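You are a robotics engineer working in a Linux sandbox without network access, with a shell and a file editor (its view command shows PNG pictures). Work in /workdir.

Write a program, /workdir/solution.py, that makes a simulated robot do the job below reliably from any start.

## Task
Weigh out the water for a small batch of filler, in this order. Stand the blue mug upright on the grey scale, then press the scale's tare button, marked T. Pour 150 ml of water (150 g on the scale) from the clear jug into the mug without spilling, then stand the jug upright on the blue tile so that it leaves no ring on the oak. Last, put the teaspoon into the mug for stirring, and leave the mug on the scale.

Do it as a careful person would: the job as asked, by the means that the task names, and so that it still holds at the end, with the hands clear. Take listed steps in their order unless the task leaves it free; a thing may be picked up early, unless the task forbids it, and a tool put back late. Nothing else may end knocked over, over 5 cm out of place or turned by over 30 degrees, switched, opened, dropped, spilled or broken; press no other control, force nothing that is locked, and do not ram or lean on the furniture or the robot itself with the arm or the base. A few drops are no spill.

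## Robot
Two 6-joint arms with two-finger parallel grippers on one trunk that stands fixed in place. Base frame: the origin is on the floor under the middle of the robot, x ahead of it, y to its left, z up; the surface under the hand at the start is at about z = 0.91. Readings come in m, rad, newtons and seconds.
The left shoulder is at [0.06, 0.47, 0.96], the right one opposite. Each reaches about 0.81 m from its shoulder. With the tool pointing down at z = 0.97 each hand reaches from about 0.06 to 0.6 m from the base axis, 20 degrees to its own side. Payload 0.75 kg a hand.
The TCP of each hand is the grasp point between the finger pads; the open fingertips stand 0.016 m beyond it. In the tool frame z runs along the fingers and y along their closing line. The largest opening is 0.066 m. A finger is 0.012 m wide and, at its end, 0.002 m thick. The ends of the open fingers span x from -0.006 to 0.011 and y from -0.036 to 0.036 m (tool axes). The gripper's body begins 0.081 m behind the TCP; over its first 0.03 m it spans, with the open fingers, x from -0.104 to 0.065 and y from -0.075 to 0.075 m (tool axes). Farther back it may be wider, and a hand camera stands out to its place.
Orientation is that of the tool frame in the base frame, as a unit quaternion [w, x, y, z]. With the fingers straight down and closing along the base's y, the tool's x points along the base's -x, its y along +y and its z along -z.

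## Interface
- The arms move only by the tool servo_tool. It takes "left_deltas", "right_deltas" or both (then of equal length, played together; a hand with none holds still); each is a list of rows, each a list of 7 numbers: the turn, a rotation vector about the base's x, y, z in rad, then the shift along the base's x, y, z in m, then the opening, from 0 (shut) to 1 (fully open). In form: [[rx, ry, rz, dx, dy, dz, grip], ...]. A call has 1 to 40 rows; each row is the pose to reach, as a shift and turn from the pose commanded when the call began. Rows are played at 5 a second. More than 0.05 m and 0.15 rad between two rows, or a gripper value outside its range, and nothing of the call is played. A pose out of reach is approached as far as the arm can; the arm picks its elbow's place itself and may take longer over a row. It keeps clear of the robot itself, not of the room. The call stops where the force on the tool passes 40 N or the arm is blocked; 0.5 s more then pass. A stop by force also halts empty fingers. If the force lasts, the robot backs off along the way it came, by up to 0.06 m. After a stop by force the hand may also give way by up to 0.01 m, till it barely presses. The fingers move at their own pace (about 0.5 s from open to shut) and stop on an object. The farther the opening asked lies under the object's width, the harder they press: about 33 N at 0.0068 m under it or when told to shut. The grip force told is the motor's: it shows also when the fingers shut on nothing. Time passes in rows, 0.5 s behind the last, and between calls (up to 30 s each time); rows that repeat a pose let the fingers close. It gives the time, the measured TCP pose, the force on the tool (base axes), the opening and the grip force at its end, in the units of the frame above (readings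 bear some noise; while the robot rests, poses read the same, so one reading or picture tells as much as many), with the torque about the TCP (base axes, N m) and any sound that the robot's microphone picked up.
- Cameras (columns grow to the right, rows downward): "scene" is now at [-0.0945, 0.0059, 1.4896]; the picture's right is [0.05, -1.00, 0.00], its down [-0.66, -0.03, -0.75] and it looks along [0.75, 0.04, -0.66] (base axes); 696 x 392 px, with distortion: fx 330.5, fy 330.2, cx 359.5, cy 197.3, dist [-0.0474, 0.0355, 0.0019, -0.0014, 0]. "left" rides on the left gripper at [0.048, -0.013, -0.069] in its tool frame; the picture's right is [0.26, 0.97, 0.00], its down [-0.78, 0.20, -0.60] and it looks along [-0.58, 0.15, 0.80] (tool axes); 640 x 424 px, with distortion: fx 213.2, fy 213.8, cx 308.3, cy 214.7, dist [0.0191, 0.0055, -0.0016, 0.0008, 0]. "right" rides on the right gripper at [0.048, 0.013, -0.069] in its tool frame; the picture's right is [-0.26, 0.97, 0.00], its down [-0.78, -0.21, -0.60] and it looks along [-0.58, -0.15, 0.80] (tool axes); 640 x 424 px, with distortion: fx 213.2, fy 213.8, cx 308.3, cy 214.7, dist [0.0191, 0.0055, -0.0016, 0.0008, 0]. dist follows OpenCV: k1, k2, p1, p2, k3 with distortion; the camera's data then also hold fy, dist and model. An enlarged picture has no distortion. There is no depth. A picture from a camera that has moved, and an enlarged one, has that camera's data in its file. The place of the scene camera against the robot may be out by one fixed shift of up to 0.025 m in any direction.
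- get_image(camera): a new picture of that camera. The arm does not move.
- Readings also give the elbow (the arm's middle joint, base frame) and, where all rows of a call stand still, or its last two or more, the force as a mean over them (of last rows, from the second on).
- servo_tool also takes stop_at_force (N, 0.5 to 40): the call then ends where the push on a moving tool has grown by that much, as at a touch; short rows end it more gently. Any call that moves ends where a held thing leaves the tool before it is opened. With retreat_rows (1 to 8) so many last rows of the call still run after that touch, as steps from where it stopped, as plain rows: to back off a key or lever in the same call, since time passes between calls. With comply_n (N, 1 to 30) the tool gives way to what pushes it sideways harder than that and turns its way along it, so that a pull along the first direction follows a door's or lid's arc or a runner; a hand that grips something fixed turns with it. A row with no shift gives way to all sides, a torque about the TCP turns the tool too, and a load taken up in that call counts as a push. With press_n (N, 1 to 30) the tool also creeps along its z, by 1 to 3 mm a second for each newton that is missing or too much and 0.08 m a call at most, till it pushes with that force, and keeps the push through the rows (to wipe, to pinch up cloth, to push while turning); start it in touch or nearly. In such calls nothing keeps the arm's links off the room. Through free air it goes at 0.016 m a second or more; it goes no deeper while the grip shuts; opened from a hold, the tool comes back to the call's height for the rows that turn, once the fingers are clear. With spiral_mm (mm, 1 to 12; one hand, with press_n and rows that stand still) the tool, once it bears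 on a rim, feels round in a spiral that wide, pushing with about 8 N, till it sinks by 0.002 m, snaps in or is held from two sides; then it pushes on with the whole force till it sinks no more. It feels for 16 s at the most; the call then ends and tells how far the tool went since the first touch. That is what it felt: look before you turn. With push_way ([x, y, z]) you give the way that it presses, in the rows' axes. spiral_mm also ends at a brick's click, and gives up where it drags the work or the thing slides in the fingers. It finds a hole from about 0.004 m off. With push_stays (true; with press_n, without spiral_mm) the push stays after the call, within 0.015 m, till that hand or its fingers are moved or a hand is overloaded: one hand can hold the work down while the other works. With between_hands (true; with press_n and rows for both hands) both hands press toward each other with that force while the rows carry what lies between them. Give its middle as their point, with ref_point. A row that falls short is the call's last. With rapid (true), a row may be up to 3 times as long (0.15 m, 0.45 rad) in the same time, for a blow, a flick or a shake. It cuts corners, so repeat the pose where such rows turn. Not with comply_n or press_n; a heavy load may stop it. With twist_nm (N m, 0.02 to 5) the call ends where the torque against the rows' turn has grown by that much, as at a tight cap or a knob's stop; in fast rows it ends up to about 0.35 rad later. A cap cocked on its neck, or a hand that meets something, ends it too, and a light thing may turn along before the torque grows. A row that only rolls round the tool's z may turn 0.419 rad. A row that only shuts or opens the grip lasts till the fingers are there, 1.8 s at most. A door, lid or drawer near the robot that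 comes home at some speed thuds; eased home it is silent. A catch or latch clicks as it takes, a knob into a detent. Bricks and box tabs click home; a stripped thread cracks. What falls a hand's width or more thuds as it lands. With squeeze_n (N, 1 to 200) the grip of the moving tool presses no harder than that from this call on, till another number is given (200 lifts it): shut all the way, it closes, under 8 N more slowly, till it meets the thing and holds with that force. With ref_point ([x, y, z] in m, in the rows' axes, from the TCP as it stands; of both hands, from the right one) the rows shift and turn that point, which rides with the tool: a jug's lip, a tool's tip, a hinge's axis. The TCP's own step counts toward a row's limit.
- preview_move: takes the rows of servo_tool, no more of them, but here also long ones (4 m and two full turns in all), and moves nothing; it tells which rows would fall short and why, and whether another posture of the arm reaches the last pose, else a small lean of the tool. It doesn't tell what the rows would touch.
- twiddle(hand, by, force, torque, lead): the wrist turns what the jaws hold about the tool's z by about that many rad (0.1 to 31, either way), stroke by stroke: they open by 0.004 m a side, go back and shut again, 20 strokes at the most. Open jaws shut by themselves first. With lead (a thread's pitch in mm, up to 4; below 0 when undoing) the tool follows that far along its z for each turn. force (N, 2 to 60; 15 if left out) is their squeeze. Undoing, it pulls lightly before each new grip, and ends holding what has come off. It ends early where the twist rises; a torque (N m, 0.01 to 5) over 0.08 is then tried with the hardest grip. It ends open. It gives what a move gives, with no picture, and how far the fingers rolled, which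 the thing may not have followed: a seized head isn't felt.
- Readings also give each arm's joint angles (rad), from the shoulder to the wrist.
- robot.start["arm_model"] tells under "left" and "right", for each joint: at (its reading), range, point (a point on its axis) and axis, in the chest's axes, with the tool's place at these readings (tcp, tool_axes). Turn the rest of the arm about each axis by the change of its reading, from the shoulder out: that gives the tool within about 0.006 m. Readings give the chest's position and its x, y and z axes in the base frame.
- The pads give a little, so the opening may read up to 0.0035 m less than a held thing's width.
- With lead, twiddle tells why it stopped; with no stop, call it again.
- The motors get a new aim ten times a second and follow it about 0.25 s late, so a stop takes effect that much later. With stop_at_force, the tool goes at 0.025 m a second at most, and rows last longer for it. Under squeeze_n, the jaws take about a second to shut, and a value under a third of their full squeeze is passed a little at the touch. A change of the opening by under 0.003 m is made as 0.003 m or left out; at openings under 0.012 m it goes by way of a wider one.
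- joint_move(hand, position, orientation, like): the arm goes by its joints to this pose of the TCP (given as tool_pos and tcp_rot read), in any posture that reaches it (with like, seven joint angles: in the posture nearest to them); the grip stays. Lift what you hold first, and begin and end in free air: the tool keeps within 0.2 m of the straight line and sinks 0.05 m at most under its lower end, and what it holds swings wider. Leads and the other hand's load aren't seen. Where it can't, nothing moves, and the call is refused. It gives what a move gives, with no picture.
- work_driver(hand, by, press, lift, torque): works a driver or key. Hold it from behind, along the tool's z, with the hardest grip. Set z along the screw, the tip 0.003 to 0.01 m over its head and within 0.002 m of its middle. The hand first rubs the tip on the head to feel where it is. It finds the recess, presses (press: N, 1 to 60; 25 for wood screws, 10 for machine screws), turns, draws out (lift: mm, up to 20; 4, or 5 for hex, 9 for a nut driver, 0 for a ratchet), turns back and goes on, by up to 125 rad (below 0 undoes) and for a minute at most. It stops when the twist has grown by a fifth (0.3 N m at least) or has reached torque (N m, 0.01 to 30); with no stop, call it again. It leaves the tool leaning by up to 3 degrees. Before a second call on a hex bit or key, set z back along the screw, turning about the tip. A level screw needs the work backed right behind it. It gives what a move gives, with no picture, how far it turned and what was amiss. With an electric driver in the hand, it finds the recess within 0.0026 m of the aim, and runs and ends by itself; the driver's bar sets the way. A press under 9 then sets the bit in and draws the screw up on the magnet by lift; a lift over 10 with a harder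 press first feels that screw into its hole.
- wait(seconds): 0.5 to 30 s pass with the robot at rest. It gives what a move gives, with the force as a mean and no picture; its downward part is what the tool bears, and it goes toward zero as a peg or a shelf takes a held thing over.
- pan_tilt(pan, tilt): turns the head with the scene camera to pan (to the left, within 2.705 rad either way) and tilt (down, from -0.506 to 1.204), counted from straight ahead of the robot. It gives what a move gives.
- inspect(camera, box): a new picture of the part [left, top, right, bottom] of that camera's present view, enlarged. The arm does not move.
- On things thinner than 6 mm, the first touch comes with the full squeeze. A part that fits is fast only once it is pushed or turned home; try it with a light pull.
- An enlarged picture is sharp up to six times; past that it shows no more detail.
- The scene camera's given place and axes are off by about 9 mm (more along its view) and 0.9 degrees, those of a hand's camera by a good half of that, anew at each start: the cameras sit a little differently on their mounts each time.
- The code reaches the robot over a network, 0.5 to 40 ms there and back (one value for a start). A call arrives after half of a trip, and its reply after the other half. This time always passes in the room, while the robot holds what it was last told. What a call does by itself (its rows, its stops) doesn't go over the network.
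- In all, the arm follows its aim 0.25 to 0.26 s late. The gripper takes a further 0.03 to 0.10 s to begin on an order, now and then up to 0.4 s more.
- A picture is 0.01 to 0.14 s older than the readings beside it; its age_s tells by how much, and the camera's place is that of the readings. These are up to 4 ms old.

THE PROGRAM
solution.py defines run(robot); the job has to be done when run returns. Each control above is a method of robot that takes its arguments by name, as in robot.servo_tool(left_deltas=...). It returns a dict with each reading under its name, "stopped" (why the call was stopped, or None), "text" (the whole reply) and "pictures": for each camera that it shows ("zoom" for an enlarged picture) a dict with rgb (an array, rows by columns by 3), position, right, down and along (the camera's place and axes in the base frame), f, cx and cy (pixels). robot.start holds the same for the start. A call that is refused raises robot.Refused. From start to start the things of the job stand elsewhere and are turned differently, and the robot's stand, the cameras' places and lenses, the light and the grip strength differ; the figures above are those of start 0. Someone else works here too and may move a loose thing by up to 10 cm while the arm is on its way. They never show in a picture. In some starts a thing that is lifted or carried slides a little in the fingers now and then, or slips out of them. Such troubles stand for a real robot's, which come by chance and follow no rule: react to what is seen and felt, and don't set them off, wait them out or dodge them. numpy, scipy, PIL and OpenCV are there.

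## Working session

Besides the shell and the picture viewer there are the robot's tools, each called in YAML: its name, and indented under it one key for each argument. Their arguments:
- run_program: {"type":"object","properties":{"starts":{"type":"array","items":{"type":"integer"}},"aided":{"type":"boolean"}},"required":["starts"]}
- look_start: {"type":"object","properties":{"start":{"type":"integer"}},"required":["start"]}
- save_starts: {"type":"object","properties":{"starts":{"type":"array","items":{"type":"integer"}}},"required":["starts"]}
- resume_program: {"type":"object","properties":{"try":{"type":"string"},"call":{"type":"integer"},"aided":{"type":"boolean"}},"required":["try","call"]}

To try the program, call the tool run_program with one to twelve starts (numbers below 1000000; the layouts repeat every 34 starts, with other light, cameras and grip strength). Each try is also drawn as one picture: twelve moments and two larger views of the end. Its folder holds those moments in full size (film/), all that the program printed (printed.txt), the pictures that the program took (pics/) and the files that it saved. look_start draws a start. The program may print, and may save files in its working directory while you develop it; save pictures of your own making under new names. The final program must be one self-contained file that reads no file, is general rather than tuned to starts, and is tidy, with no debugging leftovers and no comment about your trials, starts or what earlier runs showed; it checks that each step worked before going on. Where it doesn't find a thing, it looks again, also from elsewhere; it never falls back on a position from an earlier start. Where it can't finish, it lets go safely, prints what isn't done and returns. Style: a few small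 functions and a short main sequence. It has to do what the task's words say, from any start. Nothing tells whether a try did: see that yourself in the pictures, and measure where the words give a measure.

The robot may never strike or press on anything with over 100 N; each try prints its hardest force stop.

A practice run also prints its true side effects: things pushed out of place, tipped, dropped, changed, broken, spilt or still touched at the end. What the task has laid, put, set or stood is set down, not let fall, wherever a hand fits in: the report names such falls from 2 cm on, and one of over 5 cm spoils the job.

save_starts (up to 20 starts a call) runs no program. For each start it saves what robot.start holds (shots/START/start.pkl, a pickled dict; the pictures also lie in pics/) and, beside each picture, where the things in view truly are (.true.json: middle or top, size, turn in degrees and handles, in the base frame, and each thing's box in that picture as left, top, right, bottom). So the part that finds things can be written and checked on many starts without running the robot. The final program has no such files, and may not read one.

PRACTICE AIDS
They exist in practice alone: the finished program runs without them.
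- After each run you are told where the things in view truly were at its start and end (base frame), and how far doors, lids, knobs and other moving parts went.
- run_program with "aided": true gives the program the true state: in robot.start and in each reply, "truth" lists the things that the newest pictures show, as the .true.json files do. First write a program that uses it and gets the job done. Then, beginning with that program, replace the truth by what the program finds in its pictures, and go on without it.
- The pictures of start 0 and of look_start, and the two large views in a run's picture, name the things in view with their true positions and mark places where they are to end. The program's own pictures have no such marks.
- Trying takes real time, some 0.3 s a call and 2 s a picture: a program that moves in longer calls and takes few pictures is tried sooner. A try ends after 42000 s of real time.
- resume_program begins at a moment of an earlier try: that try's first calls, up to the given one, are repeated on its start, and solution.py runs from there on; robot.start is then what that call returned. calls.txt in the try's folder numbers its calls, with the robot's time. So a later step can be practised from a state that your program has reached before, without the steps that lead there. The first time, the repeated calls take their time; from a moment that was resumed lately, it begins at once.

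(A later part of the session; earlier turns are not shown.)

```bash
cd /workdir; cat parts/p7.py
```

```text
# ------------------------------------------------------------------------------------- handling

def look_round(arm):
    """Bring a free hand to two views of the table and yield at each."""
    side = np.sign(SHOULDER[arm.side][1])
    ahead = outward(arm, arm.table.things.get('scale', flat(0.55, 0, 0)))
    arm.opening = WIDEST
    for swing in (0.0, 0.5 * side):
        spot = put(flat(*SHOULDER[arm.side][:2], ahead - swing / 2), [0.42, 0, 0.225])
        arm.travel(tool(spot, ahead + swing, 1.15), 0.02)
        yield arm.look()


def seek(table, name):
    """Look for a thing near its last place, else anywhere, else with the hands' cameras; True if it was found."""
    if name in table.things and table.update(name) or table.search(name, table):
        return True
    for arm in table.arms:
        if not arm.load:
            found = any(table.search(name, arm) for _ in look_round(arm))
            arm.park()
            if found:
                return True
    return False


def find(table, name):
    if not seek(table, name):
        raise Trouble(f'the {name} was not found')


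def confirm(arm, name):
    """With the hand close to a thing, make sure that it is still where the map has it."""
    pose = arm.table.things[name]
    views = [arm.table.zoom(hull_of(name, pose, 0.045), name), arm.look()]
    clear = views[:1] if arm.load in RADIUS else views
    shares = [(view, share) for view in clear for share in [match(view, name, pose)] if share is not None]
    faint = shares and np.mean([share for _, share in shares + shares[:1]]) < 0.3
    if faint or any(share < 0.55 and strayed(view, name, pose, share) for view, share in shares[:1]):
        raise Trouble(f'the {name} is no longer where it was')
    return views


def take(arm, name, grasp):
    """Close in on a thing, grip it and lift it."""
    things, pose = arm.table.things, arm.table.things[name] @ grasp.pose
    arm.opening, arm.climb = grasp.opening, grasp.climb
    arm.travel(hover(arm, pose))
    views = confirm(arm, name)
    if name in HANDLE:
        turned = spin(views, name, things[name], 0.09)
        if abs(gap(things[name], turned)[5]) > 0.16:
            things[name] = turned
            raise Trouble(f'the handle of the {name} points elsewhere')
    arm.follow([backed(pose, 0.035, arm.climb)], 0.01)
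    confirm(arm, name)
    if name == 'spoon':
        arm.descend(pose)
        arm.relax()
        arm.grip(grasp.opening)
    else:
        arm.follow([pose], 0.01)
    confirm(arm, name)
    arm.grip(0)
    if not 0.001 < arm.width() < 0.018:
        arm.grip(grasp.opening)
        if name == 'spoon':
            del things[name]
        raise Trouble(f'the {arm.side} hand has missed the {name}')
    arm.home = things.pop(name)
    arm.load, arm.hold = name, inv(grasp.pose) if name == 'spoon' else inv(arm.pose()) @ arm.home
    arm.hoist()
    if name in RADIUS and (arm.pose() @ arm.hold)[2, 2] < np.cos(0.4):
        raise Slid(f'the {name} hangs askew in the {arm.side} hand')


def release(arm, opening):
    arm.load = None
    arm.relax()
    arm.grip(opening)
    arm.follow([backed(arm.pose(), 0.075, arm.climb)], 0.01, 0.03)
    arm.climb = 1


def set_down(arm, place, support=None, within=None):
    """Stand the load at a place and let go; given a distance within, set it again where it is farther off."""
    table, name = arm.table, arm.load
    arm.travel(shift(z=0.02) @ place @ inv(arm.hold))
    if support:
        confirm(arm, support)
    if arm.track() > 0.012:
        arm.travel(shift(z=0.02) @ place @ inv(arm.hold))
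    for again in (True, True, False):
        arm.descend(place @ inv(arm.hold))
        if not (again and within) or abs((arm.pose() @ arm.hold)[2, 3] - place[2, 3]) > 0.008:
            break
        view = table.zoom(hull_of(name, place, 0.04))
        seen, share = refine(view, name, place, [0.006, 0.006, 0, 0.04, 0.04, 0.05], [7, 4, 3, 2, 2])
        if share < 0.4 or size((seen - place)[:2, 3]) < within:
            break
        arm.hold = inv(arm.pose()) @ seen
        arm.relax()
        arm.follow([shift(z=0.016) @ arm.pose()], 0.008, 0.006)
    table.things[name] = place
    release(arm, 0.034)


def bring_round(table, name, places):
    """Set a thing down again at one of these places; a vessel is lifted by its rim."""
    def turnings(arm, hold):
        return islice((entry for entry in placings(name, places, 'table', arm, hold) if entry[0] > 0.002), 6)

    plan = top(grips(table.arms, name, ['rim', 'far rim'] if name in RADIUS else ['stem'], [turnings]))[2]
    if plan:
        arm, grasp = plan
        take(arm, name, grasp)
        set_down(arm, best(turnings(arm, arm.hold), f'turn the {name}'))
        arm.park()
        find(table, name)


def fetch(table, name, kinds, uses):
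    """Get a thing into a hand, held in one of these ways so that it can be put to these uses. Gives the arm.

    Each hold of it that has proved useless raises the margin below which it is brought round first.
    """
    for arm in table.arms:
        if arm.load == name:
            return arm
    find(table, name)
    options = list(grips(table.arms, name, kinds, uses))
    for enough in (0.01 + 0.02 * table.useless_holds.count(name), 0.002):
        margin = max(margin for margin, _, _ in options)
        if margin < enough and not (name == 'jug' and table.wet):
            prospect, _, places = top(prospects(table, name, kinds, uses))
            if places and prospect > min(margin, 0.01):
                bring_round(table, name, places)
                options = list(grips(table.arms, name, kinds, uses))
    arm, grasp = best(options, f'take the {name}')
    take(arm, name, grasp)
    return arm


def read_scale(table, eyes, clearness=0.78):
    """The grams on the display, read by the first eye that can; that eye is put first."""
    scale, cameras = table.things['scale'], []
    for eye in list(eyes):
        view = eye.zoom(display_corners(scale, 0.016), finest=2500)
        share, grams = read_display(view, scale)
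        if share > clearness and grams > table.grams - 8:
            eyes.sort(key=lambda other: other is not eye)
            return grams
        cameras.append(view.camera[:3, 3])
    table.blind_spots += cameras
    raise Trouble("the scale can't be read")


def watch(arm, busy):
    """Bring a free hand to where its camera sees the display well, clear of these balls. Gives the reading."""
    arm.opening = WIDEST
    for clearness in (0.88, 0.86, 0.83, 0.78):
        arm.travel(best(lookouts(arm, busy), 'see the display'), 0.02)
        arm.look()
        with suppress(Trouble):
            return read_scale(arm.table, [arm], clearness)
    raise Trouble("the scale can't be read")


def weigh(table):
    """Read the scale while both hands are free and parked, by a hand's camera if the head can't."""
    with suppress(Trouble):
        return read_scale(table, [table])
    arm = max(table.arms, key=lambda arm: sum(top(lookouts(arm, arm.other().balls()))[:2]))
    grams = watch(arm, arm.other().balls())
    arm.park()
    return grams


def stream(arm, pose_at, tilt, eyes):
    """Tilt the jug on steadily and tip it back just in time. Gives the steepest tilt.

    The flow is kept brisk to the end, since a slow one runs down the outside of the jug.
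    """
    table, before, pause = arm.table, arm.table.grams, np.inf
    pace = np.clip((TARGET - before) / 15, 0.5, 1)
    try:
        while pause > 0.92:
            tilt += pace * TILT_STEP
            if tilt > 1.6:
                raise Trouble('the jug has run dry')
            arm.play([arm.joints_for(pose_at(tilt))])
            if pause == np.inf:
                arm.settle(0.005)
            table.grams = read_scale(table, eyes)
            if table.grams > before + 1:
                pause = ((TARGET - table.grams) / pace - AFTERFLOW) / EBB
        time.sleep(max(pause, 0))
    finally:
        if arm.load:
            arm.play([arm.joints_for(pose_at(tilt - back)) for back in (0.11, 0.2)])
    return tilt


# ---------------------------------------------------------------------------------------- steps

def survey(table):
    """find the things"""
    for arm in table.arms:
        arm.park()
    table.face()
    for name in ('scale', 'mug', 'jug', 'tile'):
        find(table, name)
        if name in ('scale', 'tile') and table.views:
            table.level()
    table.search('cup', table)
    table.search('spoon', table)
    for arm in table.arms:
        list(look_round(arm))
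        arm.park()


def stand_mug(table):
    """stand the mug on the scale"""
    find(table, 'scale')
    if not stands_on(table, 'mug'):
        settings = partial(placings, 'mug', scale_places(table), 'scale')
        arm = fetch(table, 'mug', ['handle', 'rim'], [settings])
        set_down(arm, best(settings(arm, arm.hold), 'reach the scale'), 'scale')
        arm.park()
    if not stands_on(table, 'mug'):
        raise Trouble('the mug is not on the scale')


def stands_on(table, name, inset=0.029):
    """True if a vessel's middle lies over its base, at least this far from the edge."""
    find(table, name)
    return lies_on(BASE[name], table.things[BASE[name]], table.things[name][:3, 3], inset)


def tare(table):
    """tare the scale"""
    stand_mug(table)
    for push in (2.5, 5, 9):
        arm, pose = best(presses(table.arms, table.things), 'press the tare button')
        arm.opening = 0
        arm.travel(backed(pose, 0.05))
        confirm(arm, 'scale')
        arm.follow([shift(z=0.014) @ pose])
        confirm(arm, 'scale')
        arm.descend(pose, push)
        arm.follow([shift(z=0.02) @ pose, backed(pose, 0.07)], within=0.03)
        arm.park()
        if weigh(table) == 0:
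            return
    raise Trouble('the scale does not show zero')


def pour(table):
    """pour the water"""
    find(table, 'mug')
    arm = fetch(table, 'jug', ['loop'], [pours, tile_places])
    find(table, 'mug')
    way, lip, busy = best(watched_pours(arm), 'pour')
    eyes, steepest = [table, arm], 0.6

    def pose_at(tilt):
        return pouring(arm, way, lip, tilt) @ inv(arm.hold)

    if busy is not None:
        watch(arm.other(), busy)
        eyes.insert(0, arm.other())
    arm.travel(pose_at(0))
    confirm(arm, 'mug')
    arm.check_hold()
    try:
        arm.follow([pose_at(tilt) for tilt in (0.2, 0.4, 0.55)], 0.012)
        table.grams = read_scale(table, eyes)
        while table.grams < TARGET - 5:
            arm.check_hold()
            if not arm.reaches(pose_at(1.3)):
                raise NoWay(f'the {arm.side} wrist has no room to tilt the jug')
            table.wet = True
            arm.follow([pose_at(max(steepest - 0.12, 0.6))], 0.012, 0.003)
            steepest = stream(arm, pose_at, max(steepest - 0.1, 0.6), eyes)
            table.reply = table.robot.wait(seconds=1.5)
            table.grams = read_scale(table, eyes)
    finally:
        if arm.load:
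            tilt = np.arccos(min((arm.pose() @ arm.hold)[2, 2], 1))
            arm.follow([pose_at(tilt * k) for k in (0.8, 0.6, 0.4, 0.2, 0)], within=0.01)
    if busy is not None:
        arm.other().park()


def stand_jug(table):
    """stand the jug on the tile"""
    find(table, 'tile')
    for _ in range(4):
        # The jug is nearly as wide as the tile; with each further try it may stand a little more off the middle.
        if 'jug' in table.things and stands_on(table, 'jug', max(0.0345 - 0.002 * table.tile_tries, 0.0245)):
            return
        table.tile_tries += 1
        arm = fetch(table, 'jug', ['loop'], [tile_places])
        set_down(arm, best(tile_places(arm, arm.hold), 'reach the tile'), 'tile', 0.0025)
        arm.park()
    raise Trouble('the jug is not well on the tile')


def add_spoon(table):
    """put the teaspoon into the mug"""
    find(table, 'mug')
    if 'spoon' not in table.things and holds_spoon(table):
        return
    arm = fetch(table, 'spoon', ['stem'], [dips])
    way = best(dips(arm, arm.hold), 'reach into the mug')
    arm.travel(way[0])
    confirm(arm, 'mug')
    try:
        for pose in way[:4]:
            arm.follow([pose], 0.008, 0.004)
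    except Trouble:
        arm.follow(way[:1], 0.01, 0.02)
        raise
    with suppress(Stopped):
        for pose in way[4:]:
            arm.follow([pose], 0.008, 0.004)
    release(arm, 0.024)
    arm.park()
    if not (stands_on(table, 'mug') and holds_spoon(table)):
        raise Trouble('the spoon is not in the mug')


def holds_spoon(table):
    """True if the scale bears the spoon, and not on its bare plate."""
    return weigh(table) > table.grams + 15 and not table.search('spoon', table, anywhere=False)


def put_back(arm):
    """Stand the load where it came from; a wet jug goes on the tile.

    A vessel that has swung so far that the hand would have to point upward is left to rock onto its foot.
    """
    table, name = arm.table, arm.load
    arm.track()
    arm.hoist()
    if name == 'jug' and table.wet:
        set_down(arm, best(tile_places(arm, arm.hold), 'reach the tile'), 'tile', 0.0025)
    else:
        lean = max(np.arcsin((arm.home @ inv(arm.hold))[2, 2]) - 0.05, 0)
        set_down(arm, arm.home @ shift(-0.036) @ rot('y', -lean) @ shift(0.036))
        table.things[name] = arm.home


def recover(table, trouble):
    """Put back what is held, but for a wet jug that sits well, clear the hands away and map the table anew."""
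    for arm in table.arms:
        if arm.load and isinstance(trouble, NoWay):
            table.useless_holds.append(arm.load)
        if arm.load and (isinstance(trouble, (Slid, NoWay)) or not (arm.load == 'jug' and table.wet)):
            put_back(arm)
        elif not arm.load and arm.pose()[2, 3] < TABLE + 0.2:
            release(arm, max(arm.opening, 0.03))
        if not arm.load:
            arm.park()
    for name in list(table.things):
        if not table.update(name):
            table.search(name, table)


def let_go(arm):
    """Put down what is still held, in its place if there is a way and else right below, and clear the hand away."""
    for _ in range(2):
        with suppress(Exception):
            if arm.load:
                put_back(arm)
    with suppress(Exception):
        if arm.load:
            arm.descend(shift(z=-arm.headroom()) @ arm.pose())
    with suppress(Exception):
        if arm.load or arm.pose()[2, 3] < TABLE + 0.2:
            release(arm, 0.034)
        arm.park()


def attempt(step, table):
    """Try a step a few times; True once it is done."""
    last = None
    for _ in range(8):
        try:
            if last:
                recover(table, last)
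            step(table)
            return True
        except Exception as trouble:
            print(f'Trying to {step.__doc__}: {trouble}.')
            last = trouble
    return False


def run(robot):
    table = Table(robot)
    for side in ('left', 'right'):
        Arm(robot, side, table)
    steps = [survey, stand_mug, tare, pour, stand_jug, add_spoon]
    while steps and attempt(steps[0], table):
        del steps[0]
    if steps:
        for arm in table.arms:
            let_go(arm)
        print('Not done:', '; '.join(step.__doc__ for step in steps))
    else:
        print(f'Done, with {table.grams} g of water in the mug.')
```

```bash
cd /workdir; cat parts/p5.py
```

```text
def skin(name):
    """Points all over a thing, in its own frame."""
    if name == 'spoon':
        return np.vstack([SPOON_BOWL[::3], SPOON_SIDE[::3] * [1, 0, 1]])
    foot, top = WALL[name]
    rings = [arc(foot + (top - foot) * k + 0.001, HEIGHT[name] * k, 17) for k in np.linspace(0, 1, 9)]
    return np.vstack(rings + [HANDLE[name][::2] * [1.07, 1, 1]])


SKIN = {name: skin(name) for name in ('mug', 'jug', 'spoon')}


class Arm:
    """One arm. Its poses are true poses in the map; it makes up for its own drift, sag and friction."""

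    def __init__(self, robot, side, table):
        self.robot, self.side, self.table = robot, side, table
        self.sent = self.reading()
        self.goal, self.friction = solve(side, self.sent), FRICTION[0]
        self.sag, self.slack = np.zeros(6), np.zeros(6)
        self.drift, self.offset = Drift(side), np.zeros(6)
        self.opening, self.climb, self.load, self.hold = self.width(), 1, None, np.eye(4)
        self.home, self.wide = None, View(robot.start['pictures'][side])
        self.wide.camera = inv(self.sent) @ self.wide.camera
        self.mount = find_mount(self.wide, self.opening)
        table.arms.append(self)

    def other(self):
        return next(arm for arm in self.table.arms if arm is not self)

    def read(self, name):
        return self.table.reply[f'{self.side}_{name}']

    def width(self):
        return self.read('grip_width')

    def reading(self):
        pose = shift(*self.read('tool_pos'))
        pose[:3, :3] = Rotation.from_quat(np.roll(self.read('tcp_rot'), -1)).as_matrix()
        return pose

    def pose(self, joints=None):
        joints = solve(self.side, self.reading()) if joints is None else joints
        return nudge(links(self.side, joints)[2], self.drift.mean(joints))

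    def joints_for(self, pose):
        rough = solve(self.side, nudge(pose, -self.offset), REACH)
        return solve(self.side, nudge(pose, -self.drift.mean(rough)), REACH)

    def reaches(self, pose):
        joints = self.joints_for(pose)
        return np.abs(joints - np.clip(joints, LOWEST, HIGHEST)).max() < 0.03

    def balls(self, pose=None, opening=None):
        """Balls that enclose the fingers (the first eight), the hand and the forearm."""
        pose, opening = self.pose() if pose is None else pose, self.width() if opening is None else opening
        fingers = FINGER + [0, opening / 2, 0, 0]
        local = np.vstack([fingers, fingers * [1, -1, 1, 1], GRIPPER])
        elbow, wrist, _ = links(self.side, solve(self.side, pose))
        forearm = np.c_[np.linspace(wrist[:3, 3], elbow[:3, 3], 7)[1:], np.full(6, 0.04)]
        return np.vstack([np.c_[put(pose, local[:, :3]), local[:, 3]], forearm])

    def spare(self, poses, reserve=0.0):
        """How far these poses lie within the arm's reach, less a reserve; the last centimetres count little."""
        spare = REACH - max(size(wrist_of(self.side, pose) - self.offset[:3]) for pose in poses)
        return max(spare - 0.01 - reserve, min(spare, spare / (3 + 100 * reserve)))

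    def ease(self, poses):
        """How far these poses lie within the arm's reach and its joints' limits, a radian counting as 0.1 m."""
        joints = np.array([solve(self.side, nudge(pose, -self.offset), REACH) for pose in poses])
        return min(self.spare(poses), 0.1 * np.c_[np.delete(joints - LOWEST, 2, 1), HIGHEST - joints].min())

    def room(self, poses, things, opening, touched=(), load=None, hold=None):
        """The least margin over these poses, up to 0.035 m. Fingers and load may meet what is touched."""
        least = min(self.ease(poses), 0.035)
        if least < -0.01:
            return least
        balls = np.array([self.balls(pose, opening) for pose in poses])
        ends, rest = balls[:, :8].reshape(-1, 4), balls[:, 8:].reshape(-1, 4)
        if load:
            points = np.vstack([put(pose @ hold, SKIN[load]) for pose in poses])
            ends = np.vstack([ends, np.c_[points, np.zeros(len(points))]])
        low = rest if 'table' in touched else np.vstack([ends, rest])
        things = dict(without(things, load), trunk=flat(-0.05, 0, 0))
        return min(least, clearance(rest, things), clearance(ends, without(things, *touched)),
                   (low[:, 2] - low[:, 3]).min() - TABLE)

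    def play(self, goals, push=0.0, stops=3):
        """Move through these joint positions, bearing down with push newtons.

        A vessel is carried in short stretches, since a change of the opening tells that it has slid.
        Near full stretch friction alone can trip the force limit; there the move goes on after so many stops.
        """
        aims, (lift, stride) = [self.sent], (1.2, 3) if self.load in RADIUS else (0, 40)
        for goal in goals:
            upward = levers(self.side, goal)[2]
            self.friction, droop = [1, -upward[1]] @ FRICTION, [1, -upward[1]] @ DROOP
            self.slack, self.goal = np.clip(self.slack + 7 * (goal - self.goal), -self.friction, self.friction), goal
            lead = self.sag + self.slack - droop + (lift - push) * upward / STIFFNESS
            joints = np.clip(goal + lead, LOWEST - 0.03, HIGHEST + 0.02)
            aims += between(aims[-1], links(self.side, joints)[2], 0.045, 0.14)
        for first in range(1, len(aims), stride):
            part, width = aims[first:first + stride], self.width()
            rows = [np.r_[np.roll(gap(self.sent, aim), 3), min(1, self.opening / WIDEST)].tolist() for aim in part]
            reply = self.table.reply = self.robot.servo_tool(**{self.side + '_deltas': rows})
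            self.sent = part[-1]
            stopped = reply['stopped'] or ('out of reach' if 'out of reach' in reply['text'] else '')
            if stopped:
                self.sent = self.reading()
                self.relax()
            if self.load and (self.width() < 0.0005 or 'left the' in stopped):
                name, self.load = self.load, None
                self.relax()
                raise Trouble(f'the {name} has slipped out of the {self.side} hand')
            if self.load in RADIUS and abs(self.width() - width) > 0.0012:
                self.relax()
                raise Slid(f'the {self.load} has slid in the {self.side} hand')
            if 'force' in stopped and stops and size(wrist_of(self.side, self.sent)) > REACH - 0.08:
                return self.play(goals[size(np.array(goals) - self.goal).argmin():], push, stops - 1)
            if stopped:
                raise Stopped(f'the {self.side} arm was {stopped}')

    def descend(self, pose, push=0.0):
        """Come down from just above a pose until the hand or its load bears; a halt higher up may be mere friction."""
        self.follow([shift(z=0.014) @ pose], 0.006)
        try:
            halts = 0
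            for height in np.arange(0.006, -0.036, -0.004):
                before = self.reading()[2, 3]
                self.play([self.joints_for(shift(z=height) @ pose)], stops=int(height > 0))
                firm = self.read('force')[2] > 15
                halts = halts + 1 if before - self.reading()[2, 3] < (0.0028 if firm else 0.0012) else 0
                if height < 0 and halts > max(self.pose()[2, 3] - pose[2, 3], 0) / 0.003:
                    break
            if push:
                self.play([self.goal], push, 0)
        except (Stopped, Slid):
            if self.pose()[2, 3] > pose[2, 3] + 0.01:
                raise

    def relax(self):
        """Take the place where the arm is as its goal."""
        self.goal, self.slack = solve(self.side, self.reading()), np.zeros(6)

    def settle(self, within=0.0015):
        """Work off what the soft joints still lack of their goal, unless something is in the way."""
        for _ in range(5):
            miss = gap(self.reading(), links(self.side, self.goal)[2])
            if size(miss[:3]) < within and size(miss[3:]) < 10 * within:
                return
            if self.read('force')[2] > 20:
                self.relax()
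                raise Stopped(f'the {self.side} hand bears on something')
            lack = self.goal - solve(self.side, self.reading())
            onward = self.slack * np.sign(lack) > 0.8 * self.friction
            self.sag = np.clip(self.sag + 0.9 * lack * (onward | (np.abs(lack) > self.friction)), -0.06, 0.06)
            self.slack = np.where(np.abs(lack) > 0.002, np.sign(lack) * self.friction, self.slack)
            self.play([self.goal])

    def follow(self, poses, step=0.015, within=0.0015):
        """Move on straight lines through these poses."""
        way = [self.pose(self.goal)]
        for pose in poses:
            way += between(way[-1], pose, step, 4 * step)
        self.play([self.joints_for(pose) for pose in way[1:]])
        self.settle(within)

    def free_ways(self, target):
        """Ways to a pose by the joints, lower ones first; the spoon rises away from the edge."""
        start = self.pose(self.goal)
        for slope, rise in product((0.8, 0) if self.load else [0], (0, 0.004, 0.025, 0.05, 0.08, 0.12, 0.16)):
            ends, top = [], max(start[2, 3], target[2, 3]) + rise
            for pose in (start, target):
                lift = min(top - pose[2, 3], 0.02 * (rise > 0) + 2 * rise)
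                aside = target[:2, 3] - pose[:2, 3] if slope else SHOULDER[self.side][:2] - pose[:2, 3]
                ends.append(shift(*((slope or 0.35) * lift * aside / (size(aside) + 1e-9)), lift) @ pose)
            first, last = (np.clip(self.joints_for(pose), LOWEST + 0.1, HIGHEST - 0.1) for pose in ends)
            count = int(max(np.abs(last - first)[:3].sum() / 0.07, np.abs(last - first).max() / 0.12)) + 2
            across = [self.pose(joints) for joints in np.linspace(first, last, count)]
            yield between(start, ends[0]) * (rise > 0) + across + between(ends[1], target)

    def low_ways(self, target):
        """Ways for a vessel, upright and just clear of what is below. Those come first on which it could fall least."""
        start, ways = self.pose(self.goal), []
        direct = gap(start, target)
        across = np.cross(direct[:3], [0, 0, 1]) / (size(direct[:2]) + 1e-9)
        for share, bow, twist in grid((0.1, 0.3, 0.5, 0.9), np.arange(-5, 6) * 0.04, (0, -0.35, 0.35)):
            via = nudge(nudge(start, share * direct), np.r_[bow * across, 0, 0, twist])
            if bow and not self.table.bears((via @ self.hold)[:3, 3], 0.02):
                continue
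            poses = np.array([start] + between(start, via, 0.015, 0.06) + between(via, target, 0.015, 0.06))
            points, index = np.array([put(pose @ self.hold, SKIN[self.load]) for pose in poses]), np.arange(len(poses))
            margin = np.minimum(0.004 + 0.007 * np.minimum(index, index[::-1]), 0.028)
            clear = poses[:, 2, 3] + 0.022 - hanging(points, self.table.things, margin[:, None]).min(1)
            for rise in (0, 0.02, 0.05, 0.1):
                needs = np.r_[start[2, 3], clear[1:-1] + rise, target[2, 3]]
                heights = (needs - 0.015 * np.abs(index[:, None] - index)).max(1)
                heights = np.min([heights, needs[0] + 0.025 * index, needs[-1] + 0.025 * index[::-1]], 0)
                lifts = heights - poses[:, 2, 3]
                falls = np.maximum(points[..., 2].min(1) + lifts - TABLE - 0.015, 0.007)
                way = [shift(z=lift) @ pose for lift, pose in zip(lifts, poses)]
                ways.append((falls.sum() + 0.1 * abs(twist), way))
        return [way[1:] for _, way in sorted(ways, key=lambda entry: entry[0])]

    def travel(self, target, within=0.003):
        """Go to a pose by the lowest way that keeps clear of everything; a load needs less room below."""
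        def room(poses):
            hold = self.hold @ shift(z=0.01)
            return self.room(poses, self.table.things, max(self.width(), self.opening), (), self.load, hold)

        enough = min(0.028, room([self.pose(self.goal)]), room([target])) - 0.004
        most, chosen = -1, None
        for way in self.low_ways(target) if self.load in RADIUS else self.free_ways(target):
            if room(way[::3]) > most and (margin := room(way)) > most:
                goals = [self.joints_for(pose) for pose in way]
                if np.abs(np.diff([self.goal] + goals, axis=0)).max() < 0.5:
                    most, chosen = margin, goals
            if most > enough:
                break
        if most < min(enough, 0.004):
            raise NoWay(f'the {self.side} arm has no clear way')
        self.play(chosen)
        self.settle(within)

    def grip(self, opening):
        self.opening = opening
        self.play([self.goal])

    def park(self):
        side = np.sign(SHOULDER[self.side][1])
        self.travel(tool([0.3, 0.52 * side, 1.175], 0.15 * side, 1.25), 0.02)

    def view(self, box=None, finest=1e4):
        """A picture from the hand's camera, or an enlarged part of it, with the fingers and the other arm masked."""
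        if box is None:
            view = View(self.robot.get_image(camera=self.side)['pictures'][self.side])
        else:
            view = View(self.robot.inspect(camera=self.side, box=box)['pictures']['zoom'], finest)
        view.camera = self.mount
        profile = (0, 0.005), (0.03, 0.017), (0.05, 0.04), (0.075, 0.05)
        for side, stretch in product((-1, 1), (profile[:2], profile[1:])):
            view.hide([[0.0025 + across * (0.007 + flare * back), side * (self.width() / 2 + out), 0.018 - back]
                       for back, thick in stretch for across in (-1, 1)
                       for out, flare in ((-0.002, 0.25), (thick, 0.05))])
        view.camera = self.pose() @ self.mount
        view.hide_balls(self.other().balls())
        return view

    def zoom(self, points, name=None, finest=450):
        self.wide.camera = self.pose() @ self.mount
        view = self.view(self.wide.box_round(points), finest)
        view.oak = self.wide.oak
        return view

    def look(self):
        """Find the hand's true pose from what its camera sees of the map. Gives the picture."""
        view, joints = self.view(), solve(self.side, self.reading())
        bare = view.mask.copy()
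        if self.load:
            view.hide(hull_of(self.load, self.pose() @ self.hold, 0.006))
        motion, spread, matches = register([view], self.table.things, self.pose()[:3, 3], self.drift.covariance(joints))
        if matches >= 50:
            error = gap(self.reading(), inv(motion) @ self.pose())
            self.drift.add(joints, error, 16 * spread + np.diag([0.0008] * 3 + [0.003] * 3) ** 2)
            self.offset = self.drift.mean(joints) * [1, 1, 1, 0, 0, 0]
        view.camera, view.mask, self.wide = self.pose() @ self.mount, bare, view
        view.find_oak()
        return view

    def vessel_hold(self):
        """How the vessel sits in the hand, from its camera and the head's; it may have swung down."""
        own, fits = self.look(), []
        pose, guess = self.pose(), self.pose() @ self.hold
        head, pivot = self.table.zoom(hull_of(self.load, guess, 0.05)), put(pose, [0, 0, 0.005])
        ray, hinge = (pivot - head.camera[:3, 3]) / size(pivot - head.camera[:3, 3]), pose[:3, 1]
        spread = block_diag(0.004 ** 2 * (np.eye(3) - 0.7 * np.outer(ray, ray)),
                            0.045 ** 2 * (np.eye(3) + 4 * np.outer(hinge, hinge)))
        down = hinge * np.sign(np.cross(guess[:3, 3] - pivot, [0, 0, -1]) @ hinge)
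        for swing in (0, 0.25, 0.5, 0.8):
            swung = nudge(shift(*pivot), np.r_[0, 0, 0, swing * down]) @ shift(*-pivot) @ guess
            motion, _, matches = register([head, own], {self.load: swung}, pivot, spread)
            if matches > 22:
                fits.append(motion @ swung)

        def score(fit):
            return sum(view.agreement(*view.trace(edges_of(self.load, fit, view.camera)[None]), 2.5)[0]
                       for view in (head, own)) - 0.1 * size(gap(guess, fit)[3:])

        return inv(pose) @ max(fits, key=score, default=guess)

    def track(self):
        """Bring a vessel's place in the hand up to date. Gives how far it has moved."""
        if self.load not in RADIUS:
            return 0
        before, self.hold = self.hold, self.vessel_hold()
        return size(put(self.hold, SKIN[self.load]) - put(before, SKIN[self.load])).max()

    def check_hold(self):
        if self.track() > 0.028:
            raise Slid(f'the {self.load} has slid in the {self.side} hand')

    def headroom(self):
        """How far the load hangs over the table, the scale and the tile."""
        bases = {name: self.table.things[name] for name in BASE.values()}
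        return hanging(put(self.pose() @ self.hold, SKIN[self.load]), bases).min()

    def hoist(self):
        """Lift the load clear of what is under it, also if it gives in the fingers meanwhile."""
        for _ in range(3):
            if self.headroom() < 0.01:
                with suppress(Slid):
                    self.follow([shift(z=0.022 - max(self.headroom(), 0)) @ self.pose(self.goal)], 0.008, 0.003)
                self.track()
```

```bash
cd /workdir; cat parts/p6.py
```

```text
# ------------------------------------------------------------------------------------- planning
# An option is a triple of margin (m of room and reach to spare), merit and plan.

def best(options, what):
    """The plan with the highest score among those that have a margin at all."""
    margin, _, plan = top(options)
    if margin < 0:
        raise NoWay(f'there is no way to {what}')
    return plan


def top(options):
    """The option with the highest score, in which the first millimetres of margin count most."""
    def score(option):
        return option[1] + np.interp(option[0], [0, 0.008, 0.018, 0.035], [-0.05, 0.008, 0.018, 0.027])

    return max((option for option in options if option[0] > 0.002), default=(-1, 0, None), key=score)


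# The tool's pose in the thing's frame, the opening to come with, and 1 to come in from above or 0 to come straight.
Grasp = namedtuple('Grasp', 'pose opening climb')


def grasps(name, kind):
    """Ways to hold a thing, with their merits."""
    if kind == 'loop':
        # With one finger through its handle, the full jug can't swing down.
        return [(Grasp(tool((0.0785, 0, 0.076), side * (np.pi / 2 + skew), pitch) @ shift(z=0.016), 0.034, 0),
                 -0.03 * (pitch - 0.5) ** 2 - 0.01 * abs(skew - 0.15))
                for side, skew, pitch in grid((-1, 1), (0.15, 0.35), (0.35, 0.5, 0.7))]
    if kind == 'handle':
        # The fingers hold best where they cross the handle's upper corner.
        return [(Grasp(tool((0.044, 0, 0.072 - 0.023 * np.tan(pitch)), np.pi, pitch), 0.06, 1),
                 -0.004 - 0.14 * (pitch - 0.75) ** 2) for pitch in (0.6, 0.75, 0.9)]
    if kind == 'stem':
        return [(Grasp(tool((-0.03, 0, 0.001), turn, pitch), opening, 1), opening - 0.03 - 0.02 * abs(pitch - 1.5))
                for turn, pitch, opening in grid((0, np.pi), (1.4, 0.85, 1.0, 1.2, 1.57, 1.75), (0.03, 0.02))]
    # Only a flat hand reaches a far rim, and it can't dip in as deep.
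    pitches = (0.9, 1.05, 1.2, 1.45) if kind == 'rim' else (0.4, 0.52, 0.64, 0.75)
    depths = np.interp(pitches, [0.4, 0.75], [0.008, 0.022])
    pinches = [(tool((0.0365, way * depth / 2 / np.tan(pitch), HEIGHT[name] - depth), way * np.pi / 2, pitch), pitch)
               for way, (pitch, depth) in product((-1, 1), zip(pitches, depths))]
    return [(Grasp(rot('z', angle) @ pose, 0.03, 1), -0.2 * min(pitch - 1.25, 0) ** 2)
            for angle, (pose, pitch) in product(np.linspace(1.25, TURN - 1.25, 13), pinches)]


def backed(pose, distance, climb=1):
    """The pose from which the tool comes in: back along its fingers and, with climb, as far up."""
    way = np.array([0, 0, climb]) - pose[:3, 2]
    return shift(*(distance * way / size(way))) @ pose


def hover(arm, pose):
    """The pose, well within reach, from which the hand's camera has a good look at what the tool is to meet."""
    pose = shift(z=0.012) @ pose @ shift(z=-0.095)
    wrist = wrist_of(arm.side, pose)
    return shift(*wrist * min((REACH - 0.035) / size(wrist) - 1, 0)) @ pose


def outward(arm, pose):
    return heading(pose[:3, 3] - SHOULDER[arm.side])


def facing(arm, pose, hold):
    """The yaw of a thing at this pose with which the wrist that holds it lies between it and the shoulder."""
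    return outward(arm, pose) - heading(-put(inv(hold), [0, 0, -HAND]))


def pick_room(arm, name, place, grasp):
    pose, things = place @ grasp.pose, {**arm.table.things, name: place}
    touched = (name, 'table', 'scale') if place[2, 3] > TABLE + 0.012 else (name, 'table')
    poses = [pose, backed(pose, 0.035, grasp.climb), hover(arm, pose), shift(z=0.028) @ pose]
    return arm.room(poses, things, grasp.opening, touched)


def grips(arms, name, kinds, uses):
    """Options to take a thing so that each use, which gives options for an arm and a hold, has room too.

    No hold turns out quite as planned, so a use that leaves few options has little margin.
    """
    for arm, kind in product(arms, kinds):
        for grasp, merit in grasps(name, kind):
            margin = pick_room(arm, name, arm.table.things[name], grasp)
            for use in uses if margin > 0.002 else ():
                options = [option for option in use(arm, inv(grasp.pose)) if option[0] > 0.002]
                later, worth, _ = top(options)
                margin, merit = min(margin, later, 0.003 * len(options)), merit + worth
            yield margin, merit, (arm, grasp)


def passage(arm, name, hold, pose):
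    """How easily the arm brings a thing straight from where it is to this pose of the tool."""
    start = arm.pose() if arm.load else shift(z=0.022) @ arm.table.things[name] @ inv(hold)
    way = [start] + between(start, pose, 0.07, 0.3)
    jump = np.abs(np.diff([solve(arm.side, pose) for pose in way], axis=0)).max()
    return arm.ease(way[1:]) if jump < 0.9 and abs(gap(start, pose)[5]) < 2.9 else -1


def placings(name, places, support, arm, hold):
    """Options to set a thing down at one of these places, each a pair of pose and merit."""
    things = arm.table.things
    for place, merit in places:
        pose = place @ inv(hold)
        if arm.ease([pose]) > 0.002 and (ease := passage(arm, name, hold, shift(z=0.03) @ pose)) > 0.002:
            margin = arm.room([pose, shift(z=0.028) @ pose], things, 0.03, (support, 'table'), name, hold)
            sweep = gap(arm.pose() @ hold if arm.load else things[name], place)[5]
            yield min(margin, ease), merit - 0.002 * abs(sweep), place


def scale_places(table):
    """Places for the mug, with merits: near the scale's middle, in both arms' reach, clear of button and jug."""
    things, scale = table.things, table.things['scale']
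    pourer, setter = sorted(table.arms, key=lambda arm: SHOULDER[arm.side] @ (things['mug'] - things['jug'])[:3, 3])
    jug_side = outward(pourer, scale) + 1.83 * np.sign(SHOULDER[pourer.side][1])
    options = list(presses(table.arms, without(things, 'mug')))
    margins = np.array([margin for margin, _, _ in options])
    hands = np.array([np.vstack([arm.balls(pose, 0), arm.balls(backed(pose, 0.05), 0)]) for *_, (arm, pose) in options])

    def cost(place, weight=0):
        pouring, setting = (size((place[:3, 3] - SHOULDER[arm.side])[:2]) for arm in (pourer, setter))
        pressing = np.minimum(margins, clearance(hands, dict(mug=place))).max()
        return (size((place[:3, 3] - put(scale, [0, 0.012, 0]))[:2]) + 4 * max(pouring - 0.73, 0)
                + weight * max(setting - 0.63, 0) + 12 * max(0.01 - pressing, 0))

    def merit(place):
        off_controls = size(put(place, [0.07, 0, 0]) - put(scale, [BUTTON, DISPLAY])).min()
        under_jug = max(np.cos(heading(place[:, 0]) - jug_side) - 0.4, 0)
        return 0.2 * min(off_controls - 0.1, 0) - 0.04 * under_jug - 0.25 * cost(place)

    spots = grid(np.arange(-6, 7) * 0.007, np.arange(-4, 8) * 0.007, [HEIGHT['scale']])
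    spots = [scale @ shift(*spot) @ rot('z', heading(spot - BUTTON)) for spot in spots if size(spot - BUTTON) > 0.085]
    chosen = {np.argmin([cost(spot, weight) for spot in spots]) for weight in (0, 1.4, 3)}
    places = [spots[k] @ rot('z', yaw) for k in chosen for yaw in np.arange(0, TURN, TURN / 24)]
    return [(place, merit(place)) for place in places]


def tile_places(arm, hold):
    """Options to stand the jug on the tile."""
    tile = arm.table.things['tile']
    places = [(flat(*put(tile, [along, 0, 0])[:2], facing(arm, tile, hold) + swing, TABLE + HEIGHT['tile']),
               -0.3 * abs(along) - 0.005 * abs(swing))
              for along, swing in grid(np.arange(-2, 3) * 0.012, np.arange(-5, 6) * 0.2)]
    return placings('jug', places, 'tile', arm, hold)


def handy_places(arm, name, grasp):
    """Places on the table near a thing's own, with merits, the best first: where this grasp is easy, else nearer.

    A hand that holds a thing to one side of it has most freedom when it is turned to the other.
    """
    pose, hold, places = arm.table.things[name], inv(grasp.pose), []
    pulls, asides = (-0.05, -0.025, 0, 0.03, 0.07, 0.12, 0.18, 0.25), (-0.12, -0.07, -0.03, 0, 0.03, 0.07, 0.12)
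    for pull, aside, swing in grid(pulls, asides, np.arange(-12, 13) * 0.25):
        spot = put(flat(*pose[:2, 3], outward(arm, pose)), [-pull, aside, 0])[:2]
        place = flat(*spot, facing(arm, pose, hold) - 7 * hold[1, 3] + swing)
        points = put(place, SKIN[name])
        free = clearance(np.c_[points, np.zeros(len(points))], without(arm.table.things, name)) > 0.008
        if free and arm.table.bears(hull_of(name, place, 0), 0.012).all():
            room, far = pick_room(arm, name, place, grasp), max(size(spot - SHOULDER[arm.side][:2]) - 0.66, 0)
            places.append((place, max(room, -0.02) - 0.012 * abs(swing) - 0.1 * np.hypot(pull, aside) - 0.5 * far))
    return sorted(places, key=lambda entry: -entry[1])[:500]


def prospects(table, name, kinds, uses):
    """Options to make a thing handy for one of the hands, each a list of places, judged by the best of them."""
    home, ways = table.things[name], grasps(name, kinds[0])
    for arm, second in product(table.arms, (0, 1)):
        places = handy_places(arm, name, ways[second * len(ways) // 2][0])
        change = gap(home, places[0][0] if places else home)
        if size(change[:3]) > 0.02 or size(change[3:]) > 0.3:
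            table.things[name], merit = places[0]
            margin = max(margin for margin, _, _ in grips([arm], name, kinds, uses))
            table.things[name] = home
            yield margin, merit - 0.02 * second, places


def presses(arms, things):
    """Options to press the tare button with the lowest corner of the shut fingers."""
    button = things['scale'] @ shift(*BUTTON)
    for arm, swing, pitch, roll in product(arms, np.arange(-4, 5) * 0.3, np.arange(0.65, 1.6, 0.13), (0, -0.7, 0.7)):
        pose = tool(button[:3, 3], outward(arm, button) + swing, pitch, roll)
        pose = pose @ shift(*(np.tanh(4 * pose[2, :2]) * [0.004, 0.002]))
        margin = arm.room([pose, backed(pose, 0.05)], things, 0, ('scale', 'table'))
        yield margin, 0.012 * pitch - 0.003 * abs(roll), (arm, pose)


def pouring(arm, way, lip, tilt):
    """The jug's pose, tilted toward the heading way over the part of its rim at the angle lip from its handle."""
    mug = arm.table.things['mug']
    toward = SHOULDER[arm.side][:2] - mug[:2, 3]
    aim = mug[:2, 3] + toward / size(toward) * np.clip(size(toward) - 0.78, 0, 0.007)
    back = np.interp(tilt, [0, 0.6, 0.85], [0.062, 0.017, 0.003])
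    steep = max(tilt, 0.6)
    over = (0.016 + (RADIUS['mug'] - min(back, 0.017)) * np.cos(steep)) / np.sin(steep)
    return (flat(*aim, way, mug[2, 3] + HEIGHT['mug'] + over) @ shift(-back) @ rot('y', tilt)
            @ shift(-0.039, 0, -HEIGHT['jug']) @ rot('z', -lip))


def pour_poses(arm, way, lip, hold):
    return [pouring(arm, way, lip, tilt) @ inv(hold) for tilt in (0, 0.3, 0.6, 0.85, 1.15, 1.47)]


def apart(balls, others):
    return (size(balls[:, None, :3] - others[:, :3]) - balls[:, 3:] - others[:, 3]).min()


def swept(arm, hold, poses):
    """Balls round an arm and the jug in its hand, over these poses of the tool."""
    jug = [np.c_[put(pose @ hold, grid([0], [0], (0.02, 0.06, 0.1))), np.full(3, 0.047)] for pose in poses]
    return np.vstack(jug + [arm.balls(pose, 0.01) for pose in poses])


def sight(things, camera, balls):
    """By how much, up to 0.015 m, the lines from a camera to the display pass the things and these balls."""
    points = np.linspace(display_corners(things['scale']), camera[:3, 3], 50).reshape(-1, 3)
    lines = np.c_[points, np.zeros(len(points))]
    return min(clearance(lines, without(things, 'scale', 'jug')), apart(lines, balls), 0.015)


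def pours(arm, hold):
    """Options to pour from the jug: way, lip, and whether the head camera sees the display meanwhile.

    The pour begins well short of full stretch, where lifting the jug would trip the force limit.
    """
    things = arm.table.things
    for swing, lip in grid(np.arange(-6, 7) * 0.2, np.pi + np.arange(-3, 4) * 0.23):
        way = facing(arm, things['mug'], hold) + swing + lip
        poses = pour_poses(arm, way, lip, hold)
        if arm.ease(poses) > 0.002 and np.abs(np.diff([solve(arm.side, pose) for pose in poses], axis=0)).max() < 1.0:
            jug = np.vstack([put(pose @ hold, SKIN['jug']) for pose in poses])
            if clearance(np.c_[jug, np.zeros(len(jug))], dict(mug=things['mug'])) > 0.009:
                seen = max(sight(things, arm.table.wide.camera, swept(arm, hold, poses[2:])), 0)
                merit = 2 * seen - 0.02 * abs(lip - np.pi) - 0.003 * abs(swing)
                margin = min(arm.room(poses, things, 0.01, ('mug',), 'jug', hold), passage(arm, 'jug', hold, poses[0]),
                             arm.spare(poses[:1], 0.025))
                yield margin, merit, (way, lip, seen > 0.005)


def lookouts(arm, busy):
    """Options to watch the scale's display with a free hand, clear of the balls that the other one sweeps."""
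    things = arm.table.things
    display = things['scale'] @ shift(*DISPLAY)
    for swing, pitch, distance in grid(np.arange(-4, 5) * 0.3, (0.6, 0.8, 1.0, 1.2), (0.17, 0.22, 0.28)):
        pose = tool(display[:3, 3], outward(arm, display) + swing, pitch) @ shift(z=-distance)
        if arm.ease([pose]) > 0.002:
            margin = min(arm.room([pose], things, WIDEST), apart(arm.balls(pose, WIDEST), busy) - 0.02)
            merit = 3 * sight(things, pose @ arm.mount, busy) - 0.02 * arm.table.blind(pose @ arm.mount)
            yield margin, merit - 0.003 * abs(swing) - 0.01 * abs(pitch - 0.9), pose


def watched_pours(arm):
    """Options to pour from the jug as it is held: way, lip and, if the other hand must watch, what it has to avoid."""
    table = arm.table
    for margin, merit, (way, lip, seen) in pours(arm, arm.hold):
        if seen and not table.blind(table.wide.camera):
            yield margin, merit + 0.05, (way, lip, None)
        elif margin > 0.002:
            busy = swept(arm, arm.hold, pour_poses(arm, way, lip, arm.hold) + [arm.pose()])
            room, worth, _ = top(lookouts(arm.other(), busy))
            yield margin, merit + max(room + worth, 0) / 2, (way, lip, busy if room > 0 else None)


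def dips(arm, hold):
    """Options to lower the spoon upright into the mug, each a way down until its bowl is just over the bottom.

    The bowl passes the rim on the near side, since its weight may have swung it away from the hand.
    """
    things = arm.table.things
    mug = things['mug']
    for swing, lean in grid(np.arange(-4, 5) * 0.25, (-0.24, -0.12, 0, 0.12, 0.24)):
        axis = flat(*mug[:2, 3], outward(arm, mug) + swing, mug[2, 3] + 0.055)
        upright = rot('y', np.pi / 2 + lean) @ rot('x', np.pi) @ shift(-0.03, 0, -0.008) @ inv(hold)
        way = [axis @ shift((0.04 * lean - 0.014) * min(height / 0.06, 1), 0, height) @ upright
               for height in (0.11, 0.085, 0.06, 0.03, 0.014, 0)]
        fingers, hand = (clearance(part, dict(mug=mug)) for part in np.split(arm.balls(way[-1], 0.02), [8]))
        room = arm.room([*way[:4:2], way[-1], backed(way[-1], 0.05)], things, 0.02, ('mug', 'scale'), 'spoon', hold)
        yield min(room, fingers + 0.01, hand - 0.005), -0.003 * abs(swing) - 0.01 * abs(lean), way
```

```bash
cd /workdir; cat runs/069_start218/printed.txt; ls runs/069_start218; sed -n 118,235p runs/069_start218/calls.txt | cut -c1-200
```

```text
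Trying to pour the water: the left hand bears on something.
Trying to pour the water: the jug has slipped out of the left hand.
Trying to pour the water: the jug has slid in the left hand.
Done, with 149 g of water in the mug.
calls.txt
film
film.png
pics
printed.txt
solution.py
118 156.0 s servo_tool
119 156.7 s servo_tool
120 156.7 s inspect
121 156.8 s get_image
122 158.6 s servo_tool
123 159.8 s servo_tool
124 159.8 s get_image
125 160.3 s inspect
126 162.9 s servo_tool
127 164.0 s servo_tool
128 165.1 s servo_tool
129 166.3 s servo_tool
130 167.2 s servo_tool
131 167.9 s servo_tool
132 167.9 s get_image
133 168.4 s inspect
134 170.7 s servo_tool
135 171.4 s servo_tool
136 172.1 s servo_tool
137 172.8 s servo_tool
138 173.6 s servo_tool
139 174.3 s servo_tool
140 175.0 s servo_tool
141 175.0 s get_image
142 175.6 s inspect
143 177.9 s servo_tool
144 178.8 s servo_tool
145 179.5 s servo_tool
146 180.2 s servo_tool
147 180.2 s get_image
148 180.8 s inspect
149 183.3 s servo_tool
150 184.4 s servo_tool
151 185.6 s servo_tool
152 187.8 s servo_tool
153 194.5 s servo_tool
154 195.7 s servo_tool
155 195.7 s inspect
156 196.1 s inspect
157 196.2 s inspect
158 196.3 s inspect
159 196.4 s inspect
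160 196.6 s inspect
161 196.7 s inspect
162 196.8 s inspect
163 212.9 s servo_tool
164 213.8 s servo_tool
165 213.8 s inspect
166 213.8 s get_image
167 216.8 s servo_tool
168 217.6 s servo_tool
169 217.6 s inspect
170 217.6 s get_image
171 219.7 s servo_tool
172 220.5 s servo_tool
173 220.5 s inspect
174 220.5 s get_image
175 222.2 s servo_tool
176 223.3 s servo_tool
177 223.3 s get_image
178 223.9 s inspect
179 226.4 s servo_tool
180 227.5 s servo_tool
181 228.7 s servo_tool
182 229.4 s servo_tool
183 229.4 s get_image
184 230.0 s inspect
185 232.1 s servo_tool
186 232.8 s servo_tool
187 233.6 s servo_tool
188 234.3 s servo_tool
189 235.0 s servo_tool
190 235.7 s servo_tool
191 236.9 s servo_tool
192 239.1 s servo_tool
193 245.4 s servo_tool
194 245.4 s inspect
195 245.6 s inspect
196 253.9 s servo_tool
197 254.0 s inspect
198 254.0 s get_image
199 256.8 s servo_tool
200 257.5 s servo_tool
201 258.2 s servo_tool
202 258.9 s servo_tool
203 258.9 s inspect
204 259.0 s get_image
205 260.9 s servo_tool
206 261.6 s servo_tool
207 261.6 s inspect
208 261.7 s get_image
209 263.1 s servo_tool
210 264.2 s servo_tool
211 265.0 s servo_tool
212 265.0 s get_image
213 265.5 s inspect
214 266.8 s inspect
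215 268.4 s servo_tool
216 269.5 s servo_tool
217 270.6 s servo_tool
218 271.7 s servo_tool
219 272.6 s servo_tool
220 273.4 s servo_tool
221 273.5 s inspect
222 273.5 s get_image
223 273.8 s get_image
224 274.0 s inspect
225 275.0 s get_image
226 275.2 s inspect
227 277.5 s servo_tool
228 278.6 s servo_tool
229 279.8 s servo_tool
230 280.9 s servo_tool
231 281.8 s servo_tool
232 282.5 s servo_tool
233 282.5 s get_image
234 282.9 s inspect
235 285.1 s servo_tool
```

```bash
cd /workdir; ls runs/069_start218/pics | grep png | tr '\n' ' '; cat dev/montage.py
```

```text
000_left.png 000_right.png 000_scene.png 005_scene.png 006_zoom.png 007_zoom.png 008_zoom.png 009_zoom.png 010_zoom.png 011_zoom.png 012_zoom.png 013_zoom.png 014_zoom.png 015_zoom.png 016_zoom.png 017_zoom.png 018_zoom.png 019_zoom.png 020_zoom.png 023_left.png 025_left.png 030_right.png 032_right.png 035_zoom.png 036_zoom.png 037_zoom.png 041_zoom.png 042_right.png 049_zoom.png 050_right.png 052_zoom.png 053_right.png 058_right.png 059_zoom.png 069_zoom.png 070_right.png 071_right.png 072_zoom.png 090_zoom.png 091_zoom.png 092_zoom.png 093_zoom.png 097_zoom.png 098_right.png 106_zoom.png 107_right.png 121_zoom.png 122_zoom.png 123_zoom.png 126_zoom.png 127_left.png 133_zoom.png 134_left.png 139_zoom.png 140_left.png 143_left.png 144_zoom.png 152_left.png 153_zoom.png 162_left.png 163_zoom.png 168_left.png 169_zoom.png 178_zoom.png 179_zoom.png 180_zoom.png 181_zoom.png 182_zoom.png 183_zoom.png 184_zoom.png 185_zoom.png 189_zoom.png 190_left.png 193_zoom.png 194_left.png 197_zoom.png 198_left.png 201_left.png 202_zoom.png 208_left.png 209_zoom.png 220_zoom.png 221_zoom.png 224_zoom.png 225_left.png 230_zoom.png 231_left.png 234_zoom.png 235_left.png 239_left.png 240_zoom.png 241_zoom.png 249_zoom.png 250_left.png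 251_left.png 252_zoom.png 253_left.png 254_zoom.png 262_left.png 263_zoom.png 276_zoom.png 277_zoom.png 278_zoom.png 279_zoom.png 280_zoom.png 281_zoom.png 282_zoom.png 283_zoom.png 284_zoom.png 286_zoom.png 287_left.png 293_zoom.png 294_left.png 301_zoom.png 302_left.png 306_left.png 307_zoom.png 308_zoom.png 317_zoom.png 318_left.png 319_left.png 320_zoom.png 327_zoom.png 328_left.png 329_zoom.png 332_zoom.png 334_zoom.png 336_zoom.png 338_zoom.png 340_zoom.png 342_zoom.png 344_zoom.png 346_zoom.png 349_zoom.png 351_zoom.png 353_zoom.png 355_zoom.png 357_zoom.png 359_zoom.png 361_zoom.png 363_zoom.png 365_zoom.png 367_zoom.png 369_zoom.png 371_zoom.png 373_zoom.png 375_zoom.png 377_zoom.png 379_zoom.png 381_zoom.png 383_zoom.png 385_zoom.png 387_zoom.png 390_zoom.png 399_zoom.png 406_zoom.png 407_left.png 408_left.png 409_zoom.png 419_zoom.png 428_zoom.png 442_zoom.png 443_zoom.png 444_zoom.png 447_zoom.png 448_left.png 451_zoom.png 452_left.png 465_zoom.png 466_left.png 476_zoom.png 477_left.png 493_zoom.png 494_zoom.png 495_zoom.png 496_zoom.png 497_zoom.png 498_zoom.png import sys, cv2, numpy as np
def montage(files,out,cols=2,scale=1.0,labels=None):
    ims=[]
    for i,f in enumerate(files):
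        im=cv2.imread(f) if isinstance(f,str) else f.copy()
        if scale!=1: im=cv2.resize(im,None,fx=scale,fy=scale,interpolation=cv2.INTER_AREA if scale<1 else cv2.INTER_CUBIC)
        lab=labels[i] if labels else (f[-34:] if isinstance(f,str) else str(i))
        cv2.putText(im,lab,(4,14),cv2.FONT_HERSHEY_SIMPLEX,0.45,(0,255,255),1)
        ims.append(im)
    h=max(i.shape[0] for i in ims); w=max(i.shape[1] for i in ims)
    rows=(len(ims)+cols-1)//cols
    M=np.zeros((rows*h,cols*w,3),np.uint8)
    for i,im in enumerate(ims):
        M[i//cols*h:i//cols*h+im.shape[0],i%cols*w:i%cols*w+im.shape[1]]=im
    cv2.imwrite(out,M)
if __name__=='__main__':
    montage(sys.argv[4:],sys.argv[1],int(sys.argv[2]),float(sys.argv[3]))
```

```bash
cd /workdir; P=runs/069_start218/pics; python dev/montage.py dev/m1.png 4 0.62 $P/139_zoom.png $P/140_left.png $P/144_zoom.png $P/143_left.png $P/153_zoom.png $P/152_left.png $P/163_zoom.png $P/162_left.png $P/169_zoom.png $P/168_left.png $P/179_zoom.png $P/182_zoom.png
```

```text
(no output)
```

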